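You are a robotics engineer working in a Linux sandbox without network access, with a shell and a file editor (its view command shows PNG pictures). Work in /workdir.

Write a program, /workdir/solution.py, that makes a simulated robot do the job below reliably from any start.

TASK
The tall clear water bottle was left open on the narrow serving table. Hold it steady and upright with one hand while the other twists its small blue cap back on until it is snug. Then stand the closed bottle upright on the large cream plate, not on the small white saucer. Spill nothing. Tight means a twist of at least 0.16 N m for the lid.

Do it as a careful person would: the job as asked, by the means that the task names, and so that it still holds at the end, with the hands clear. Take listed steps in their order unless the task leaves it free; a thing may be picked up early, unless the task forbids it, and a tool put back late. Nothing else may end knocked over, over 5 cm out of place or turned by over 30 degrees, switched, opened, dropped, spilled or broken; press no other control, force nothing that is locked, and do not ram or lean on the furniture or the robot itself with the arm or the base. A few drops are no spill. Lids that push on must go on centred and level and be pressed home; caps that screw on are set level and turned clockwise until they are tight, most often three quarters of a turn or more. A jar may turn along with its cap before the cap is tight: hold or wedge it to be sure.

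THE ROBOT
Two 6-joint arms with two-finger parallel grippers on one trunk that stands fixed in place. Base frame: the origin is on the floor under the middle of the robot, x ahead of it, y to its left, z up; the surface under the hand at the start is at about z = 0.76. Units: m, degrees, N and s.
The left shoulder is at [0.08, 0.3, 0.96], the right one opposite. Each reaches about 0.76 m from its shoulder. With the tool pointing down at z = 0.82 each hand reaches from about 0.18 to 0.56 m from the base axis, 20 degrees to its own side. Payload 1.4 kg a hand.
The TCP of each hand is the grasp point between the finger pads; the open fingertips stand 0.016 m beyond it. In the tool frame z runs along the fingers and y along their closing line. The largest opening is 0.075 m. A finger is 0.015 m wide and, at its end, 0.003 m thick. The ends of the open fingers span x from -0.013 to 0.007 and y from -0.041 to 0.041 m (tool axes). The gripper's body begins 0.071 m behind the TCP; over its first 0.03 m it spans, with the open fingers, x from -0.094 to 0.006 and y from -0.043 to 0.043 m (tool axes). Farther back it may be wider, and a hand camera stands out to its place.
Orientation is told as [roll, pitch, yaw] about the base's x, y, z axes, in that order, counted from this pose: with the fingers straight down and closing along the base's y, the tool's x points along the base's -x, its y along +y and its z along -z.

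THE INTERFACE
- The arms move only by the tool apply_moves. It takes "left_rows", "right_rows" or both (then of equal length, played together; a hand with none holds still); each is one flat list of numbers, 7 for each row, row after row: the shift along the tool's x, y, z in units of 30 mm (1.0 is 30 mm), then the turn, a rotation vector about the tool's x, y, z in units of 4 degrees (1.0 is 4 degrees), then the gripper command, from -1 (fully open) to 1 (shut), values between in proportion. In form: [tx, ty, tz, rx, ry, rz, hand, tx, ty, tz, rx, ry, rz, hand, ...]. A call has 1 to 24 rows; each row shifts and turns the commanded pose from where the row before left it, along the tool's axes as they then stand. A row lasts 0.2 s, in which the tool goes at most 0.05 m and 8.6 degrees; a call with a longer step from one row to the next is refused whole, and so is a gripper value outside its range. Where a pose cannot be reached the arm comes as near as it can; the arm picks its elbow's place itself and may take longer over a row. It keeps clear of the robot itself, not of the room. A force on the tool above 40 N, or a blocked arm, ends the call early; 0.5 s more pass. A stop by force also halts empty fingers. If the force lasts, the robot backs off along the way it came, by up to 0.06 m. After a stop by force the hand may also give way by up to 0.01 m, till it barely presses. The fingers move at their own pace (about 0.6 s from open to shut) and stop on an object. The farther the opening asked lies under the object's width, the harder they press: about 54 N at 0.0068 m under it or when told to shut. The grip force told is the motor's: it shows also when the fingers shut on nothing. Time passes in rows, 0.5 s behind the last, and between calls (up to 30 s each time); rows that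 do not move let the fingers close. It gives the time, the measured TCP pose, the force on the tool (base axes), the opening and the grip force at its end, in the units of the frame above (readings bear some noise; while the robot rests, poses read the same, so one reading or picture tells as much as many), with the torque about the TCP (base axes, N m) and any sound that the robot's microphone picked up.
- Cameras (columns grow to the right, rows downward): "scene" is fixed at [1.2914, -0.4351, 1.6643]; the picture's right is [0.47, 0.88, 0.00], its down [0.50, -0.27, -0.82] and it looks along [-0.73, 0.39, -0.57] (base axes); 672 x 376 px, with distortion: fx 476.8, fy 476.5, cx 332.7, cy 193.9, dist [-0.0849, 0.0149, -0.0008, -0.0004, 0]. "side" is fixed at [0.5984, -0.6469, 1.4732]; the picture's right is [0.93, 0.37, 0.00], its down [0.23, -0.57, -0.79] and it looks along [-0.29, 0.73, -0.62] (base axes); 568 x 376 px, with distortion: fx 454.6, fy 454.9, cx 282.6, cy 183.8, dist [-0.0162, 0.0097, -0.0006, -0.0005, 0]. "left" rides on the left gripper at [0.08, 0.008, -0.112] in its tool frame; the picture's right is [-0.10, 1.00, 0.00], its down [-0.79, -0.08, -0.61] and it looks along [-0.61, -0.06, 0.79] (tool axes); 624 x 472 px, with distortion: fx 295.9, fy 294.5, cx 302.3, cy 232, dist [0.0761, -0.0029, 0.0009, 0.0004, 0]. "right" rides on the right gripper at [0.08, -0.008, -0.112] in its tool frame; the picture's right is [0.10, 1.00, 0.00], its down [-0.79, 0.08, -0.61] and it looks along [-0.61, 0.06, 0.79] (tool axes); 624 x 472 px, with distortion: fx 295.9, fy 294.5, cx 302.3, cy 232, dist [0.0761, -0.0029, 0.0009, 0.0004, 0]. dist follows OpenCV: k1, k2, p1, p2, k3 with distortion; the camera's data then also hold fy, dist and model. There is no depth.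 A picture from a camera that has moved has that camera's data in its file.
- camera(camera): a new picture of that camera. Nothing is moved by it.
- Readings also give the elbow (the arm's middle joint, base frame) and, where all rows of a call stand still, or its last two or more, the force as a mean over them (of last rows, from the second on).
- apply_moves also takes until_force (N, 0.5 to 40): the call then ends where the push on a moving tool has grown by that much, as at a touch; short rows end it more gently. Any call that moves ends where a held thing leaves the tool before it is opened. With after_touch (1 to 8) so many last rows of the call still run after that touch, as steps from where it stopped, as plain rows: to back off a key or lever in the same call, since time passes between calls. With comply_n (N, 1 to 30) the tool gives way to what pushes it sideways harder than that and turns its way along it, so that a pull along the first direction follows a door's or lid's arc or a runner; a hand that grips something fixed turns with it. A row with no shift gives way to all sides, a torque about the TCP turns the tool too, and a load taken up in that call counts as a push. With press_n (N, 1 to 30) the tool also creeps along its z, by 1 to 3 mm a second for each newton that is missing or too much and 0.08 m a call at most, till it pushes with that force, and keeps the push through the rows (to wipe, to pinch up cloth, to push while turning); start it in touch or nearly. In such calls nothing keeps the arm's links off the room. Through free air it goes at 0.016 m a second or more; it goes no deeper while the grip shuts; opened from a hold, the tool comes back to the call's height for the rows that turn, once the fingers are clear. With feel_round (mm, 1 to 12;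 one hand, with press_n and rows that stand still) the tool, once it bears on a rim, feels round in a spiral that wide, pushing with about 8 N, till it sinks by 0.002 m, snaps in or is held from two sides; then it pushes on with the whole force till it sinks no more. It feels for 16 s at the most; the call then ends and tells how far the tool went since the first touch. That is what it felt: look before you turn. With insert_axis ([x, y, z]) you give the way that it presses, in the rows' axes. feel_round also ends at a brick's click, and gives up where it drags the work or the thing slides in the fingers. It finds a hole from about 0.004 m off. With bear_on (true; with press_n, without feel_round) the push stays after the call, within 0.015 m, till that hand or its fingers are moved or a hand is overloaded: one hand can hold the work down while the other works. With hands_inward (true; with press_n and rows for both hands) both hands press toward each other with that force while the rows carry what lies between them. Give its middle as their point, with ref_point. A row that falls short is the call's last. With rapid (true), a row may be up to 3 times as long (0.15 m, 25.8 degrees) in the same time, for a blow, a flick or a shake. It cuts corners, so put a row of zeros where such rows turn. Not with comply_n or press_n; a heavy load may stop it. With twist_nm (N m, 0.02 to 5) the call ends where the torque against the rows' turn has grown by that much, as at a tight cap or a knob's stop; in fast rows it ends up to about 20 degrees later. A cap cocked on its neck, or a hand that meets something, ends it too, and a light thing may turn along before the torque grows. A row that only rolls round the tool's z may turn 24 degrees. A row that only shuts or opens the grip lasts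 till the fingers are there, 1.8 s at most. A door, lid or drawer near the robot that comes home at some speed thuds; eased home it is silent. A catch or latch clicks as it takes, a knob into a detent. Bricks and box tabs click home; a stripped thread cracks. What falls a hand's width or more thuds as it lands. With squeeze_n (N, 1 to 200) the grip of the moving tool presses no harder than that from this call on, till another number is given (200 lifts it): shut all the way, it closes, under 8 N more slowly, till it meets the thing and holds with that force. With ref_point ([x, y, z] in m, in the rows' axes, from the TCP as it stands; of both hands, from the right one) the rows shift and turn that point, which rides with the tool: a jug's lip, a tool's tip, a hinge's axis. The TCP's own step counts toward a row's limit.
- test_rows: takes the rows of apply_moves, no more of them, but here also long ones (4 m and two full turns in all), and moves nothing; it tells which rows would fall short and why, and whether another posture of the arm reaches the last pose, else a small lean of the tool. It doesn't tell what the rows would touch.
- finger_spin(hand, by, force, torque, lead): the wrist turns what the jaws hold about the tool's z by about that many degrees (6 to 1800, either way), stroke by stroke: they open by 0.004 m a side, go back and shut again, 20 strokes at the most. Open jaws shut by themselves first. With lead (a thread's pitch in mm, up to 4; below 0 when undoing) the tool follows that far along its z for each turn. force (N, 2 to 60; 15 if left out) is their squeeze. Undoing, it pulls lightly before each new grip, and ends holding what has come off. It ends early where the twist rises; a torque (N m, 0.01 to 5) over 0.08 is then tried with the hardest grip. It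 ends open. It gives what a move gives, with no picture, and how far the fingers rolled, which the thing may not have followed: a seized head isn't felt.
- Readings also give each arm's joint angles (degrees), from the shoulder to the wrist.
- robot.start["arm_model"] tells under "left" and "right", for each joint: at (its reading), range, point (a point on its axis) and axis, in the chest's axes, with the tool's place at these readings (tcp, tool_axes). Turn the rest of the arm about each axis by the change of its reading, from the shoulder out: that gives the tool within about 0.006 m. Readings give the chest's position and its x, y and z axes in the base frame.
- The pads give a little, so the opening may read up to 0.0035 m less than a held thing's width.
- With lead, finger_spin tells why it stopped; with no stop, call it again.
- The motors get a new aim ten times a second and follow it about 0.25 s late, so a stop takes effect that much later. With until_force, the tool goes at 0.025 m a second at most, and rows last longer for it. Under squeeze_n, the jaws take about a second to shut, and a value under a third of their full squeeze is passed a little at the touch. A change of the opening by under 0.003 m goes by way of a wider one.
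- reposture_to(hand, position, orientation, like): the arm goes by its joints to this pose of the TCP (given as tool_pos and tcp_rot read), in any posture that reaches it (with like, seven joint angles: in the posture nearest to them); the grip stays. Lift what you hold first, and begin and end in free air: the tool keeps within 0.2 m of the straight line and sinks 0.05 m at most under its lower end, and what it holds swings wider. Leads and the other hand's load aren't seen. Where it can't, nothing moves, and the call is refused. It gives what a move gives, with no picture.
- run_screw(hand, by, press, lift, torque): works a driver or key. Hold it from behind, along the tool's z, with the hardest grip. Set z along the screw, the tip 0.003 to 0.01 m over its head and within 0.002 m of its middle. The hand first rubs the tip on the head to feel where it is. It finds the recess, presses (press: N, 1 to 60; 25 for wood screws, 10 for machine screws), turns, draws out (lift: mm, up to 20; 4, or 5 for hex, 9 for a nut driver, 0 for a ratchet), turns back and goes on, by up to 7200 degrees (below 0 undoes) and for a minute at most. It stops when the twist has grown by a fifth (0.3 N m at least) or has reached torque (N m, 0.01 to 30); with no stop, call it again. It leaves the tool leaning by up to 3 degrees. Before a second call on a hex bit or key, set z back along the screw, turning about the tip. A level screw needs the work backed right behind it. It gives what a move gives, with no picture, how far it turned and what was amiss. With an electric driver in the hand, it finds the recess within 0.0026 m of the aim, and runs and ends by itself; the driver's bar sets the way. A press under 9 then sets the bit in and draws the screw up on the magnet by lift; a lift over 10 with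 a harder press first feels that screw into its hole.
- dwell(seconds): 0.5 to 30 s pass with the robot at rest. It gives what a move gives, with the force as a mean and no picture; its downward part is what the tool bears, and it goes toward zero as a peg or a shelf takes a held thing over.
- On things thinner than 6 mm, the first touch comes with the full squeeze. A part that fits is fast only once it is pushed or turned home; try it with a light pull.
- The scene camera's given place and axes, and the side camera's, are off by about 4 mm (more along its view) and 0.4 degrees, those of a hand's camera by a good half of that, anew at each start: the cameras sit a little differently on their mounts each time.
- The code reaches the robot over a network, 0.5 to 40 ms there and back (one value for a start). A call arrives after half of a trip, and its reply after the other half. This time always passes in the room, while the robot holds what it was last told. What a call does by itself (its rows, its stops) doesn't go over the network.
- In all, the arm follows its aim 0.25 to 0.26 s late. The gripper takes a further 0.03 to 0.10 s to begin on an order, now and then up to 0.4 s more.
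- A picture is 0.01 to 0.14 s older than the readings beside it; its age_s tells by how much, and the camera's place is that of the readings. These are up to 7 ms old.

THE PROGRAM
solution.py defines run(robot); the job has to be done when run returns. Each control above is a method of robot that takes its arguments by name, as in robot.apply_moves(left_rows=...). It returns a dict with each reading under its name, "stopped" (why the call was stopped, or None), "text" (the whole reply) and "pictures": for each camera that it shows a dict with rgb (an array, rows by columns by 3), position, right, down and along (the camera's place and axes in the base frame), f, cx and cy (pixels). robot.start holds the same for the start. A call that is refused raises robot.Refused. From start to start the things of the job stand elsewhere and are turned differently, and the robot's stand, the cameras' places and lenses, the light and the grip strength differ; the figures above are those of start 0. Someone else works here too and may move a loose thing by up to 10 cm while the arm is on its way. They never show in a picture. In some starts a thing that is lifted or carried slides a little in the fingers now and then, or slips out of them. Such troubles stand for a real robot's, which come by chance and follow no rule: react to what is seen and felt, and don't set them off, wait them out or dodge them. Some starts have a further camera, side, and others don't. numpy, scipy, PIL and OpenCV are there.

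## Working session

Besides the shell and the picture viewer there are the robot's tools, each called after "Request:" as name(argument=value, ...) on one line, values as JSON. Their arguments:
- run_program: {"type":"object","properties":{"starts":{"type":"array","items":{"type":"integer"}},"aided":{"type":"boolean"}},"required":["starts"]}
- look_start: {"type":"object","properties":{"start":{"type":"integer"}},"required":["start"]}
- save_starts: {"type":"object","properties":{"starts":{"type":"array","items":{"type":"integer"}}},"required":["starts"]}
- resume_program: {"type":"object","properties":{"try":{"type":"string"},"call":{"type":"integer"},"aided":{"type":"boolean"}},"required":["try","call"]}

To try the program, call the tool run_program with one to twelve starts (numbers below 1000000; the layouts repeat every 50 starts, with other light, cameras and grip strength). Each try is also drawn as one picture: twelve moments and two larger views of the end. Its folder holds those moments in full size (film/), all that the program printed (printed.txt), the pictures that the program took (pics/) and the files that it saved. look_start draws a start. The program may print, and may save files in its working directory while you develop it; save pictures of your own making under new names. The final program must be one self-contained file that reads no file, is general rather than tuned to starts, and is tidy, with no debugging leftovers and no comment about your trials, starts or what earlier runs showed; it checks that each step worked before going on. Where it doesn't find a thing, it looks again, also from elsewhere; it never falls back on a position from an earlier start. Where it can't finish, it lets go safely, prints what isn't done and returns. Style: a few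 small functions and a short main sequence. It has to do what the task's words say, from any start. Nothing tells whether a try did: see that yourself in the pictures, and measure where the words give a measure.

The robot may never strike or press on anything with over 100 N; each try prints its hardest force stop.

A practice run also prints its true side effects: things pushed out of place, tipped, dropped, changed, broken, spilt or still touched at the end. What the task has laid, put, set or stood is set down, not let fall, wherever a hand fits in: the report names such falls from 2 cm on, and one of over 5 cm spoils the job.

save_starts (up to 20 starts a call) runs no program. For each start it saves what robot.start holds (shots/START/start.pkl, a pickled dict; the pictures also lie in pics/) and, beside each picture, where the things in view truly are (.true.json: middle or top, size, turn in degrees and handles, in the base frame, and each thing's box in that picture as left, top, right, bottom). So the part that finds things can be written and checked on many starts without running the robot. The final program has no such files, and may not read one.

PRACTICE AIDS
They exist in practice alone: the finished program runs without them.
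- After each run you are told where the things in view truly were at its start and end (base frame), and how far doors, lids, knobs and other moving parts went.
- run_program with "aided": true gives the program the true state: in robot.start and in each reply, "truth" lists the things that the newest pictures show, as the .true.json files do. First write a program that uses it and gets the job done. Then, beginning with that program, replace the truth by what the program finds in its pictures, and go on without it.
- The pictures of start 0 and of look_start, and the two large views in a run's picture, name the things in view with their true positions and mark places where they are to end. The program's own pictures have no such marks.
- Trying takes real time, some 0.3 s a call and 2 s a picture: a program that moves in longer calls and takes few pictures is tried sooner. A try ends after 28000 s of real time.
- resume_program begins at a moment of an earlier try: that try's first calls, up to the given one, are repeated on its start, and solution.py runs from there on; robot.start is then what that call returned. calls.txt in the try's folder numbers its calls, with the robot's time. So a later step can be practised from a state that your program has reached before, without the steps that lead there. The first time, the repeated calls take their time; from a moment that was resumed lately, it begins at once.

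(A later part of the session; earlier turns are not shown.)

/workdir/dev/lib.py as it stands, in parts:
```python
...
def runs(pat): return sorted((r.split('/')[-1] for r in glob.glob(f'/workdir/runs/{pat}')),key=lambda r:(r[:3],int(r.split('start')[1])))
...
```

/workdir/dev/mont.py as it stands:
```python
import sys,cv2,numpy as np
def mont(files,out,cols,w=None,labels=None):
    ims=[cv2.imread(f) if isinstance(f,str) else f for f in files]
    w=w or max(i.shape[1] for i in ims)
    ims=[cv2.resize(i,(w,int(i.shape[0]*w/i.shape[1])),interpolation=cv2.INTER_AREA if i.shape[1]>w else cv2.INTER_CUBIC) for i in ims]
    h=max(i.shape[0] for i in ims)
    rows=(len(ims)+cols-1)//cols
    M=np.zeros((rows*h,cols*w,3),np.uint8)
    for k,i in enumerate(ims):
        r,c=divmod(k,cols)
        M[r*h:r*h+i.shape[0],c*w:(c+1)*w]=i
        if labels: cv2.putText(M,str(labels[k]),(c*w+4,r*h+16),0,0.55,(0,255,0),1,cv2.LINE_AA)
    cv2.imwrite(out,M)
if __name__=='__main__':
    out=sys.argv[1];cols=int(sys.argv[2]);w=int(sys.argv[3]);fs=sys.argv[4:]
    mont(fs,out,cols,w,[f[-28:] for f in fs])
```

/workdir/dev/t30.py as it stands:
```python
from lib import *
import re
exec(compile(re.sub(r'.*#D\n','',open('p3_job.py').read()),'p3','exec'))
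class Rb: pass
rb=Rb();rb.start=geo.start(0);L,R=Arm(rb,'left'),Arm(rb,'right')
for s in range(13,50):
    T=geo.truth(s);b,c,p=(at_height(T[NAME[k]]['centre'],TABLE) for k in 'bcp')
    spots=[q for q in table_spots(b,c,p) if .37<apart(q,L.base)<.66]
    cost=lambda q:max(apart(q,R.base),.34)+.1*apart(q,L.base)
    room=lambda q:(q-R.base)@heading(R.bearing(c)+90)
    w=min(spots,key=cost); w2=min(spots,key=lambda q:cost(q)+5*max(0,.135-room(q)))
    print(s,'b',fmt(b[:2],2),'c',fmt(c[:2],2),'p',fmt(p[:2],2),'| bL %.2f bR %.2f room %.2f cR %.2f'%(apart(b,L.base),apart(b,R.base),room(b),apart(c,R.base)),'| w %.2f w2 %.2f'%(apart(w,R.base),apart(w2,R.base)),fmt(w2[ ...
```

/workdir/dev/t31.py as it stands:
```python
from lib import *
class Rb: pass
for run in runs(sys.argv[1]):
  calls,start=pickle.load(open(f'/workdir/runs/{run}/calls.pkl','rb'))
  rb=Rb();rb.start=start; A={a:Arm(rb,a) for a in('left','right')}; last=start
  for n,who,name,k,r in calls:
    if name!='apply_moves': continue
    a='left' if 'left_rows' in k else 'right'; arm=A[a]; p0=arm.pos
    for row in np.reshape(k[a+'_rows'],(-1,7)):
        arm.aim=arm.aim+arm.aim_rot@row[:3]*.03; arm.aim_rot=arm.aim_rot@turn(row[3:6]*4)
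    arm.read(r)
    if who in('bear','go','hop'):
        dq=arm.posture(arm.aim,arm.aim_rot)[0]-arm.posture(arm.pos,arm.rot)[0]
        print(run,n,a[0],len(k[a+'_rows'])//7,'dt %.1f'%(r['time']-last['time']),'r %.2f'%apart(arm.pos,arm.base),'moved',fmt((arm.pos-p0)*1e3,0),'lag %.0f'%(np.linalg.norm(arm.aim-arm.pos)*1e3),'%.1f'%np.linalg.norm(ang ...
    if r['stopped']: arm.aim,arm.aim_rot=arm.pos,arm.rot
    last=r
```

```bash
cd /workdir/dev; timeout 200 python t31.py '031_*' | cut -c1-220; timeout 100 python t30.py | head -60
```

```text
031_start150 134 l 5 dt 2.2 r 0.51 moved [3.,-1.,42.] lag 49 8.1 [0.2,-1.9,-1.7,-4.5,-0.0,0.0] [-2.8,1.9,-5.7] 
031_start150 135 l 3 dt 1.2 r 0.50 moved [14.,34.,1.] lag 46 8.3 [-0.1,-2.1,-0.8,-5.3,0.4,0.5] [5.3,-5.1,-7.6] 
031_start150 136 l 3 dt 1.1 r 0.49 moved [11.,43.,-2.] lag 47 8.6 [-0.1,-2.2,-0.7,-5.6,0.5,0.3] [6.0,-5.3,-7.1] 
031_start150 137 l 3 dt 1.2 r 0.47 moved [7.,42.,2.] lag 43 8.1 [-0.1,-1.9,-0.6,-5.5,0.4,0.2] [6.2,-5.9,-7.3] 
031_start150 138 l 3 dt 1.2 r 0.45 moved [1.,43.,-2.] lag 43 8.0 [-0.1,-1.9,-1.0,-5.0,0.6,0.3] [1.8,-1.8,-5.3] 
031_start150 139 l 3 dt 1.2 r 0.44 moved [-2.,40.,4.] lag 37 7.5 [-0.0,-1.3,-1.0,-5.1,1.1,0.2] [2.9,-3.0,-6.9] 
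031_start150 140 l 3 dt 1.2 r 0.42 moved [-6.,40.,-1.] lag 36 7.2 [-0.2,-1.4,-1.1,-4.6,0.6,0.1] [2.3,-1.2,-10.4] 
031_start150 141 l 3 dt 1.2 r 0.41 moved [-9.,35.,1.] lag 33 6.8 [-0.3,-1.3,-1.1,-4.3,1.0,0.0] [3.5,-2.2,-7.5] 
031_start150 142 l 3 dt 1.2 r 0.39 moved [-11.,35.,0.] lag 29 6.1 [-0.2,-1.5,-0.9,-3.6,1.2,-0.2] [3.9,-1.7,-4.8] 
031_start150 145 l 7 dt 2.5 r 0.39 moved [-4.,3.,-38.] lag 3 0.9 [-0.1,0.5,-0.4,0.7,-0.2,-0.2] [-2.6,0.3,5.3] 
031_start151 42 l 5 dt 2.2 r 0.68 moved [-0.,3.,2.] lag 89 11.9 [0.1,-4.1,-1.9,-5.8,-0.0,-0.1] [-0.3,1.2,-0.3] the arm was blocked; the 
031_start152 42 r 5 dt 1.7 r 0.44 moved [-1.,2.,25.] lag 44 8.0 [-0.1,-2.2,-1.4,-4.4,-0.4,0.0] [-0.1,0.2,-4.9] 
031_start152 43 r 3 dt 1.2 r 0.45 moved [6.,38.,5.] lag 42 7.5 [-0.1,-1.2,-1.7,-4.7,-0.4,0.3] [-1.7,0.1,-6.1] 
031_start152 44 r 3 dt 1.2 r 0.46 moved [1.,40.,2.] lag 42 7.5 [0.1,-0.7,-2.1,-4.8,0.1,0.2] [-4.8,-1.2,-2.8] 
031_start152 45 r 3 dt 1.3 r 0.47 moved [2.,40.,4.] lag 38 7.3 [0.4,-0.5,-1.5,-5.4,0.5,0.3] [-3.7,-1.9,-2.5] 
031_start152 46 r 3 dt 1.2 r 0.48 moved [-5.,43.,-1.] lag 40 7.4 [0.3,-0.8,-1.5,-5.1,0.4,0.2] [-0.7,-1.4,-4.3] 
031_start152 47 r 7 dt 2.1 r 0.48 moved [-2.,-1.,-35.] lag 3 0.2 [0.2,0.8,-0.2,-0.7,0.1,-0.1] [0.4,-0.6,5.4] 
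031_start152 206 l 5 dt 3.0 r 0.60 moved [-12.,4.,7.] lag 94 15.2 [-0.3,-3.4,-2.3,-9.5,0.8,0.4] [-0.1,-1.0,-2.0] the arm was blocked; the 
031_start153 40 r 5 dt 2.2 r 0.49 moved [10.,-0.,47.] lag 21 3.6 [-0.1,-0.6,-0.9,-2.1,-0.4,0.2] [0.6,-0.5,-2.1] 
031_start153 41 r 6 dt 1.8 r 0.48 moved [-4.,-1.,0.] lag 8 2.2 [0.0,-0.5,0.2,2.2,0.2,0.6] [1.0,-0.2,-0.8] 
031_start153 42 r 5 dt 1.6 r 0.48 moved [-5.,3.,26.] lag 45 7.7 [-0.2,-1.9,-1.4,-4.7,-0.4,0.5] [3.5,-1.3,-7.7] 
031_start153 43 r 3 dt 1.2 r 0.47 moved [-12.,34.,0.] lag 43 7.9 [0.1,-2.2,-0.8,-5.0,-0.4,0.1] [3.9,-1.3,-6.2] 
031_start153 44 r 3 dt 1.2 r 0.45 moved [-17.,35.,-0.] lag 42 8.1 [0.1,-2.0,-0.9,-5.2,-0.6,0.0] [4.2,-1.2,-5.1] 
031_start153 45 r 3 dt 1.1 r 0.44 moved [-17.,33.,3.] lag 37 7.5 [0.1,-1.9,-0.5,-5.1,-0.3,-0.1] [4.1,-0.6,-6.5] 
031_start153 46 r 3 dt 1.2 r 0.42 moved [-22.,28.,-1.] lag 38 7.5 [0.3,-1.7,-0.9,-4.8,-0.3,-0.1] [-0.4,-0.5,-4.9] 
031_start153 47 r 7 dt 2.1 r 0.42 moved [-2.,2.,-27.] lag 5 0.5 [0.1,0.9,0.2,-0.7,0.4,-0.1] [-0.5,-1.2,4.2] 
031_start153 170 l 5 dt 2.7 r 0.64 moved [7.,-13.,98.] lag 2 1.1 [-0.1,0.1,-0.2,0.2,0.6,0.8] [0.3,0.4,-3.0] 
031_start153 171 l 6 dt 0.9 r 0.64 moved [1.,1.,-1.] lag 15 8.9 [-0.1,-3.8,-1.7,14.5,0.4,0.8] [0.5,-0.5,0.1] the held thing left the t
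031_start153 172 l 5 dt 2.1 r 0.62 moved [-8.,16.,9.] lag 92 14.4 [0.1,-3.5,-2.5,-8.4,0.2,0.2] [0.0,-0.7,-1.6] the arm was blocked; the 
031_start154 44 l 5 dt 1.6 r 0.67 moved [-1.,1.,14.] lag 75 9.9 [0.1,-3.1,-2.5,-4.3,0.2,0.0] [-3.9,4.5,-5.8] 
031_start154 45 l 3 dt 1.2 r 0.63 moved [-28.,31.,7.] lag 64 9.8 [-0.4,-2.7,-1.3,-5.8,0.0,0.1] [7.9,-8.5,-9.2] 
031_start154 46 l 3 dt 1.1 r 0.58 moved [-26.,36.,3.] lag 58 9.4 [-0.4,-2.5,-1.0,-5.8,-0.2,0.1] [5.7,-5.7,-7.6] 
031_start154 47 l 7 dt 2.1 r 0.58 moved [-4.,4.,-26.] lag 4 0.6 [-0.3,0.9,-0.5,-0.9,-0.0,0.0] [-1.3,0.5,3.7] 
031_start154 182 l 5 dt 2.4 r 0.58 moved [0.,-4.,39.] lag 57 9.3 [-0.4,-1.7,-2.1,-5.4,0.4,0.6] [3.6,-3.2,-7.7] 
031_start154 183 l 3 dt 1.2 r 0.56 moved [11.,38.,-0.] lag 55 9.6 [-0.4,-2.0,-1.2,-6.2,1.0,0.7] [3.2,-3.8,-4.9] 
031_start154 184 l 3 dt 1.2 r 0.54 moved [7.,39.,1.] lag 53 9.7 [-0.4,-1.8,-0.9,-6.7,1.1,0.6] [5.1,-5.6,-6.9] 
031_start154 185 l 3 dt 1.2 r 0.53 moved [4.,39.,1.] lag 50 9.6 [-0.5,-1.8,-0.7,-6.7,0.9,1.2] [6.9,-4.6,-8.2] 
031_start154 186 l 3 dt 1.2 r 0.51 moved [1.,37.,1.] lag 46 9.3 [-0.6,-1.7,-0.3,-6.9,0.8,0.7] [6.1,-4.5,-7.9] 
031_start154 187 l 3 dt 1.4 r 0.49 moved [-3.,37.,1.] lag 43 8.7 [-0.6,-1.8,-0.6,-5.8,1.0,0.9] [3.1,-1.7,-8.6] 
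031_start154 188 l 3 dt 1.2 r 0.47 moved [-5.,37.,0.] lag 41 8.7 [-0.3,-1.6,-0.5,-6.0,1.5,1.0] [1.9,-1.2,-4.9] 
031_start154 189 l 3 dt 1.2 r 0.45 moved [-8.,34.,2.] lag 36 8.3 [-0.5,-1.3,-0.5,-5.7,1.3,1.2] [3.7,-1.6,-5.6] 
031_start154 190 l 3 dt 1.2 r 0.43 moved [-10.,32.,1.] lag 33 8.0 [-0.4,-1.2,-0.4,-5.5,1.5,1.1] [3.9,-2.7,-5.3] 
031_start154 191 l 3 dt 1.2 r 0.42 moved [-13.,30.,2.] lag 29 7.4 [-0.4,-0.8,-0.6,-5.0,1.9,1.0] [1.3,-0.7,-3.4] 
031_start154 192 l 3 dt 1.1 r 0.40 moved [-15.,29.,2.] lag 24 7.1 [-0.3,-0.6,-0.4,-4.7,1.8,1.4] [5.1,-2.2,-8.1] 
031_start154 195 l 7 dt 2.8 r 0.39 moved [-7.,4.,-47.] lag 3 2.2 [0.0,0.8,-0.3,-1.5,1.2,1.0] [-0.7,-1.4,3.8] 
031_start155 42 l 5 dt 1.7 r 0.56 moved [1.,-1.,24.] lag 57 8.8 [0.0,-2.6,-1.6,-4.6,-0.0,0.1] [0.2,-1.6,-5.6] 
031_start155 43 l 3 dt 1.2 r 0.54 moved [8.,27.,1.] lag 54 9.0 [-0.2,-2.7,-0.7,-5.6,-0.1,-0.0] [3.1,-4.9,-4.4] 
031_start155 44 l 3 dt 1.1 r 0.52 moved [7.,31.,1.] lag 52 9.1 [-0.0,-2.4,-0.6,-6.1,-0.1,-0.2] [3.7,-6.6,-8.2] 
031_start155 45 l 7 dt 2.1 r 0.52 moved [-3.,3.,-26.] lag 3 0.2 [-0.0,0.7,-0.0,-0.9,-0.0,-0.1] [-2.2,1.5,3.3] 
031_start155 125 l 5 dt 2.3 r 0.52 moved [2.,-3.,42.] lag 49 8.0 [0.1,-2.0,-1.5,-4.5,0.6,0.1] [0.2,-0.2,-7.3] 
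031_start155 126 l 3 dt 1.2 r 0.51 moved [26.,32.,-1.] lag 48 8.5 [-0.2,-2.3,-0.7,-5.4,0.4,0.0] [3.0,-4.4,-6.8] 
031_start155 127 l 3 dt 1.2 r 0.50 moved [24.,35.,3.] lag 44 8.3 [-0.1,-2.0,-0.4,-5.9,0.8,0.2] [2.2,-3.9,-6.4] 
031_start155 128 l 3 dt 1.2 r 0.49 moved [18.,37.,-2.] lag 45 8.5 [-0.1,-1.9,-0.7,-5.9,1.2,0.2] [3.0,-3.3,-6.7] 
031_start155 129 l 3 dt 1.2 r 0.48 moved [17.,37.,0.] lag 43 8.3 [-0.1,-2.1,-0.3,-5.7,0.8,0.3] [2.9,-3.3,-6.6] 
031_start155 130 l 3 dt 1.1 r 0.47 moved [12.,38.,0.] lag 41 8.1 [-0.0,-2.0,-0.4,-5.6,1.3,0.1] [3.5,-2.9,-6.6] 
031_start155 131 l 3 dt 1.2 r 0.46 moved [9.,38.,0.] lag 40 7.9 [-0.2,-2.1,-0.4,-5.2,1.2,0.3] [2.3,-4.1,-4.4] 
031_start155 132 l 3 dt 1.3 r 0.45 moved [6.,38.,1.] lag 36 7.5 [-0.1,-1.9,-0.5,-4.8,1.5,0.2] [-0.1,0.8,-5.7] 
031_start155 133 l 3 dt 1.2 r 0.44 moved [2.,38.,-1.] lag 35 7.3 [0.0,-2.0,-0.3,-4.7,1.6,0.2] [2.8,0.2,-7.2] 
031_start155 134 l 3 dt 1.2 r 0.42 moved [-1.,36.,2.] lag 31 6.7 [0.0,-1.9,-0.5,-3.8,1.9,0.4] [3.4,-2.4,-8.3] 
031_start155 135 l 3 dt 1.1 r 0.41 moved [-5.,36.,-2.] lag 30 6.8 [0.1,-1.7,-0.5,-4.2,2.2,0.1] [3.0,-0.4,-6.3] 
031_start155 138 l 7 dt 2.6 r 0.41 moved [-5.,1.,-39.] lag 3 1.3 [-0.1,0.8,0.3,-2.0,0.9,-0.2] [-1.5,0.8,6.0] 
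13 b [0.29,0.16] c [0.52,0.09] p [0.04,0.59] | bL 0.27 bR 0.52 room 0.20 cR 0.60 | w 0.55 w2 0.57 [0.41,0.15] hop 0.12 room 0.12
14 b [0.40,-0.20] c [0.48,-0.34] p [0.49,0.26] | bL 0.61 bR 0.35 room 0.13 cR 0.42 | w 0.35 w2 0.35 [0.40,-0.20] hop 0.01 room 0.14
15 b [0.50,-0.12] c [0.53,-0.35] p [0.45,0.28] | bL 0.61 bR 0.48 room 0.23 cR 0.47 | w 0.45 w2 0.45 [0.49,-0.16] hop 0.05 room 0.18
16 b [0.41,-0.43] c [0.53,-0.49] p [0.55,0.23] | bL 0.81 bR 0.37 room 0.01 cR 0.51 | w 0.39 w2 0.39 [0.44,-0.23] hop 0.21 room 0.21
17 b [0.49,-0.03] c [0.58,-0.20] p [0.57,0.30] | bL 0.54 bR 0.50 room 0.18 cR 0.53 | w 0.50 w2 0.51 [0.49,-0.03] hop 0.00 room 0.18
18 b [0.53,-0.34] c [0.48,-0.48] p [0.58,0.18] | bL 0.79 bR 0.47 room 0.16 cR 0.46 | w 0.45 w2 0.45 [0.50,-0.19] hop 0.15 room 0.28
19 b [0.38,-0.16] c [0.48,-0.30] p [0.47,0.28] | bL 0.56 bR 0.34 room 0.14 cR 0.42 | w 0.35 w2 0.35 [0.38,-0.16] hop 0.01 room 0.14
20 b [0.40,-0.12] c [0.48,-0.25] p [0.53,0.29] | bL 0.54 bR 0.39 room 0.14 cR 0.42 | w 0.38 w2 0.38 [0.40,-0.12] hop 0.01 room 0.14
21 b [0.51,-0.24] c [0.63,-0.28] p [0.67,0.36] | bL 0.70 bR 0.45 room 0.04 cR 0.57 | w 0.48 w2 0.50 [0.53,-0.13] hop 0.12 room 0.15
22 b [0.51,0.03] c [0.48,-0.15] p [0.49,0.46] | bL 0.52 bR 0.56 room 0.17 cR 0.44 | w 0.48 w2 0.52 [0.48,0.01] hop 0.04 room 0.16
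23 b [0.45,-0.12] c [0.54,-0.34] p [0.49,0.29] | bL 0.57 bR 0.43 room 0.21 cR 0.48 | w 0.43 w2 0.43 [0.45,-0.12] hop 0.00 room 0.21
24 b [0.57,0.04] c [0.67,-0.06] p [0.36,0.36] | bL 0.58 bR 0.62 room 0.13 cR 0.65 | w 0.61 w2 0.61 [0.46,0.16] hop 0.17 room 0.28
25 b [0.55,-0.29] c [0.48,-0.35] p [0.41,0.31] | bL 0.77 bR 0.49 room 0.06 cR 0.42 | w 0.42 w2 0.42 [0.46,-0.16] hop 0.16 room 0.18
26 b [0.37,-0.52] c [0.48,-0.57] p [0.49,0.11] | bL 0.87 bR 0.38 room -0.02 cR 0.50 | w 0.34 w2 0.34 [0.40,-0.25] hop 0.27 room 0.22
27 b [0.47,-0.13] c [0.55,-0.34] p [0.55,0.25] | bL 0.59 bR 0.44 room 0.20 cR 0.49 | w 0.44 w2 0.44 [0.47,-0.13] hop 0.00 room 0.20
28 b [0.54,-0.50] c [0.48,-0.59] p [0.46,0.17] | bL 0.94 bR 0.52 room 0.10 cR 0.51 | w 0.40 w2 0.40 [0.45,-0.22] hop 0.30 room 0.29
29 b [0.47,-0.31] c [0.48,-0.45] p [0.40,0.14] | bL 0.74 bR 0.41 room 0.13 cR 0.44 | w 0.38 w2 0.38 [0.41,-0.15] hop 0.17 room 0.26
30 b [0.53,-0.14] c [0.48,-0.31] p [0.42,0.25] | bL 0.64 bR 0.50 room 0.17 cR 0.42 | w 0.43 w2 0.43 [0.46,-0.13] hop 0.07 room 0.18
31 b [0.45,-0.14] c [0.58,-0.29] p [0.60,0.23] | bL 0.58 bR 0.42 room 0.16 cR 0.52 | w 0.42 w2 0.42 [0.45,-0.14] hop 0.01 room 0.15
32 b [0.41,-0.19] c [0.45,-0.34] p [0.40,0.29] | bL 0.60 bR 0.36 room 0.14 cR 0.39 | w 0.36 w2 0.37 [0.40,-0.16] hop 0.03 room 0.17
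33 b [0.53,-0.11] c [0.48,-0.20] p [0.46,0.39] | bL 0.62 bR 0.51 room 0.08 cR 0.43 | w 0.46 w2 0.48 [0.48,-0.06] hop 0.07 room 0.14
34 b [0.49,-0.08] c [0.48,-0.27] p [0.53,0.34] | bL 0.58 bR 0.48 room 0.18 cR 0.42 | w 0.43 w2 0.45 [0.48,-0.13] hop 0.05 room 0.13
35 b [0.43,-0.16] c [0.41,-0.34] p [0.45,0.36] | bL 0.59 bR 0.40 room 0.18 cR 0.35 | w 0.36 w2 0.36 [0.41,-0.20] hop 0.05 room 0.14
36 b [0.47,-0.19] c [0.52,-0.34] p [0.46,0.28] | bL 0.64 bR 0.43 room 0.15 cR 0.46 | w 0.42 w2 0.42 [0.47,-0.19] hop 0.00 room 0.15
37 b [0.39,-0.30] c [0.53,-0.50] p [0.50,0.11] | bL 0.68 bR 0.33 room 0.13 cR 0.51 | w 0.33 w2 0.33 [0.39,-0.27] hop 0.03 room 0.16
38 b [0.43,-0.15] c [0.43,-0.36] p [0.44,0.17] | bL 0.58 bR 0.40 room 0.21 cR 0.38 | w 0.37 w2 0.37 [0.42,-0.21] hop 0.06 room 0.15
39 b [0.48,-0.12] c [0.55,-0.34] p [0.44,0.36] | bL 0.60 bR 0.46 room 0.21 cR 0.49 | w 0.46 w2 0.46 [0.48,-0.12] hop 0.01 room 0.21
40 b [0.34,-0.11] c [0.48,-0.26] p [0.47,0.21] | bL 0.50 bR 0.34 room 0.16 cR 0.42 | w 0.34 w2 0.34 [0.34,-0.11] hop 0.00 room 0.16
41 b [0.42,-0.32] c [0.48,-0.43] p [0.47,0.06] | bL 0.72 bR 0.36 room 0.09 cR 0.44 | w 0.36 w2 0.36 [0.42,-0.25] hop 0.07 room 0.16
42 b [0.46,-0.29] c [0.43,-0.50] p [0.39,0.25] | bL 0.71 bR 0.40 room 0.20 cR 0.42 | w 0.35 w2 0.35 [0.40,-0.20] hop 0.11 room 0.25
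43 b [0.47,-0.21] c [0.44,-0.34] p [0.50,0.19] | bL 0.66 bR 0.42 room 0.13 cR 0.39 | w 0.40 w2 0.40 [0.45,-0.20] hop 0.03 room 0.14
44 b [0.34,-0.59] c [0.43,-0.54] p [0.40,0.09] | bL 0.93 bR 0.40 room -0.09 cR 0.44 | w 0.33 w2 0.33 [0.34,-0.13] hop 0.46 room 0.29
45 b [0.39,-0.23] c [0.48,-0.24] p [0.47,0.32] | bL 0.62 bR 0.34 room 0.03 cR 0.42 | w 0.34 w2 0.39 [0.40,-0.11] hop 0.12 room 0.14
46 b [0.47,0.01] c [0.62,0.06] p [0.12,0.58] | bL 0.50 bR 0.51 room 0.04 cR 0.66 | w 0.52 w2 0.52 [0.41,0.09] hop 0.10 room 0.14
47 b [0.45,-0.03] c [0.48,-0.25] p [0.46,0.23] | bL 0.51 bR 0.48 room 0.23 cR 0.42 | w 0.43 w2 0.44 [0.46,-0.12] hop 0.10 room 0.14
48 b [0.53,-0.36] c [0.53,-0.56] p [0.55,0.19] | bL 0.81 bR 0.47 room 0.17 cR 0.54 | w 0.47 w2 0.47 [0.51,-0.18] hop 0.18 room 0.32
49 b [0.52,-0.27] c [0.63,-0.23] p [0.57,0.38] | bL 0.73 bR 0.47 room -0.02 cR 0.57 | w 0.48 w2 0.50 [0.52,-0.10] hop 0.17 room 0.14
```

```bash
cd /workdir/dev; cat > t33.py <<'E'
from lib import *
seen=set()
for run in runs('03*')+runs('02*'):
  try: calls,start=pickle.load(open(f'/workdir/runs/{run}/calls.pkl','rb'))
  except Exception as e: continue
  for n,who,name,k,r in calls:
    if r['stopped']:
        key=r['stopped'][28:60]
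        if key not in seen: seen.add(key); print(run,n,who,r['stopped'])
E
timeout 100 python t33.py; grep -h "out of reach" ../runs/031*/calls.txt | head; tail -22 ../runs/031_start153/notes.txt | cut -c1-250;  tail -12 ../runs/031_start152/notes.txt | cut -c1-250
```

```text
031_start150 124 swing stopped in row 14 (right hand): the torque grew by the amount asked; the commanded pose is now the measured one
031_start151 42 bear stopped in row 5 (left hand): the arm was blocked; the commanded pose is now the measured one
031_start152 195 swing stopped in row 9 (right hand): the torque grew by the amount asked; the commanded pose is now the measured one
031_start153 171 bear stopped in row 1 (left hand): the held thing left the tool; the commanded pose is now the measured one
023_start150 141 seat_cap stopped in row 9 (right hand): the held thing left the tool; the commanded pose is now the measured one
023_start153 312 seat_cap stopped in row 18 (right hand): the held thing left the tool; the commanded pose is now the measured one
[116 p27] rest 0.58 off [-0.5,-0.7] true [-2.9,0.8] moved [0.3,-0.1,0.3] B[445,-200,867]t0 C[442,-200,980]t2y-60
[121 p28] rest 0.58 off [0.3,0.4] true [-0.7,1.2] moved [-1.3,-0.3,1.3] B[445,-199,867]t0 C[444,-198,979]t2y-60
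[125 p28] SEATED after 3 want [1.5,-0.2] B[445,-200,867]t0 C[444,-199,973]t1y-60
[126 p29] neck_capped 0.63 [-2.4,0.4,1.7]
[126 p29] ranges 84 [84.000,-56.000] 8.08
[127 p29] TEXT swing ['right hand out of reach, approached as f']
[127 p29] stroke False 51.0 [np.float64(0.09)] 31.0 B[443,-201,867]t1 C[442,-202,973]t2y-111
[132 p30] neck_capped 0.74 [0.0,-4.7,3.5]
[136 p31] neck_capped 0.76 [-0.2,-1.6,-0.1]
[141 p32] neck_capped 0.75 [0.4,0.5,-1.0]
[147 p32] stroke False 139.85 [np.float64(0.14)] 31.1 B[442,-202,867]t2 C[440,-205,971]t2y109
[152 p33] neck_capped 0.72 [-0.3,3.8,1.3]
[156 p34] neck_capped 0.78 [-1.2,-1.1,0.0]
[162 p34] stroke True 80.88 [np.float64(-0.16), np.float64(0.21), np.float64(0.32), np.float64(0.31), np.float64(0.38)] 30.8 B[442,-203,867]t2 C[439,-203,971]t2y31
[164 p34] turned 271.73
[169 p36] plate [-5,-1] [0,-365] B[442,-202,867]t1 C[440,-203,971]t1y31
[170 p36] carry 0 [7,-13,53] 45.0 B[437,-197,866]t0 C[437,-197,970]t0y34
[171 p36] TEXT bear ['stopped in row 1 (left hand): the held thing left the tool; the comman']
[171 p36] SLID 97 28.3 B[437,-197,867]t0 C[437,-197,970]t0y34
[172 p36] TEXT bear ['stopped in row 5 (left hand): the arm was blocked; the commanded pose ']
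[172 p36] carry 0 [-1,3,-36] 28.2 B[417,-172,881]t7 C[426,-181,984]t7y34
[172 p36] TROUBLE row 1 steps farther than a row can; nothing moved B[417,-172,881]t7 C[426,-181,984]t7y34
[168 p36] neck_capped 0.77 [0.0,2.3,-1.5]
[174 p36] TEXT swing ['right hand out of reach, approached as f']
[174 p36] stroke False 106.27 [np.float64(0.06)] 30.8 B[500,-128,867]t2 C[496,-125,971]t2y55
[179 p37] neck_capped 0.77 [-9.7,-7.1,1.1]
[184 p38] neck_capped 0.75 [4.2,4.4,-0.4]
[189 p39] neck_capped 0.77 [-0.2,2.8,0.5]
[198 p39] stroke True 57.03 [np.float64(-0.17), np.float64(0.23), np.float64(0.32), np.float64(0.38)] 30.7 B[500,-128,867]t3 C[496,-126,971]t3y23
[200 p39] turned 366.87
[205 p41] plate [6,2] [-82,-463] B[500,-128,867]t3 C[496,-126,971]t3y24
[206 p41] TEXT bear ['stopped in row 5 (left hand): the arm was blocked; the commanded pose ']
[206 p41] carry 0 [-11,4,-38] 61.6 B[490,-118,872]t4 C[495,-124,975]t4y24
[206 p41] TROUBLE row 1 steps farther than a row can; nothing moved B[490,-118,872]t4 C[495,-124,975]t4y24
```

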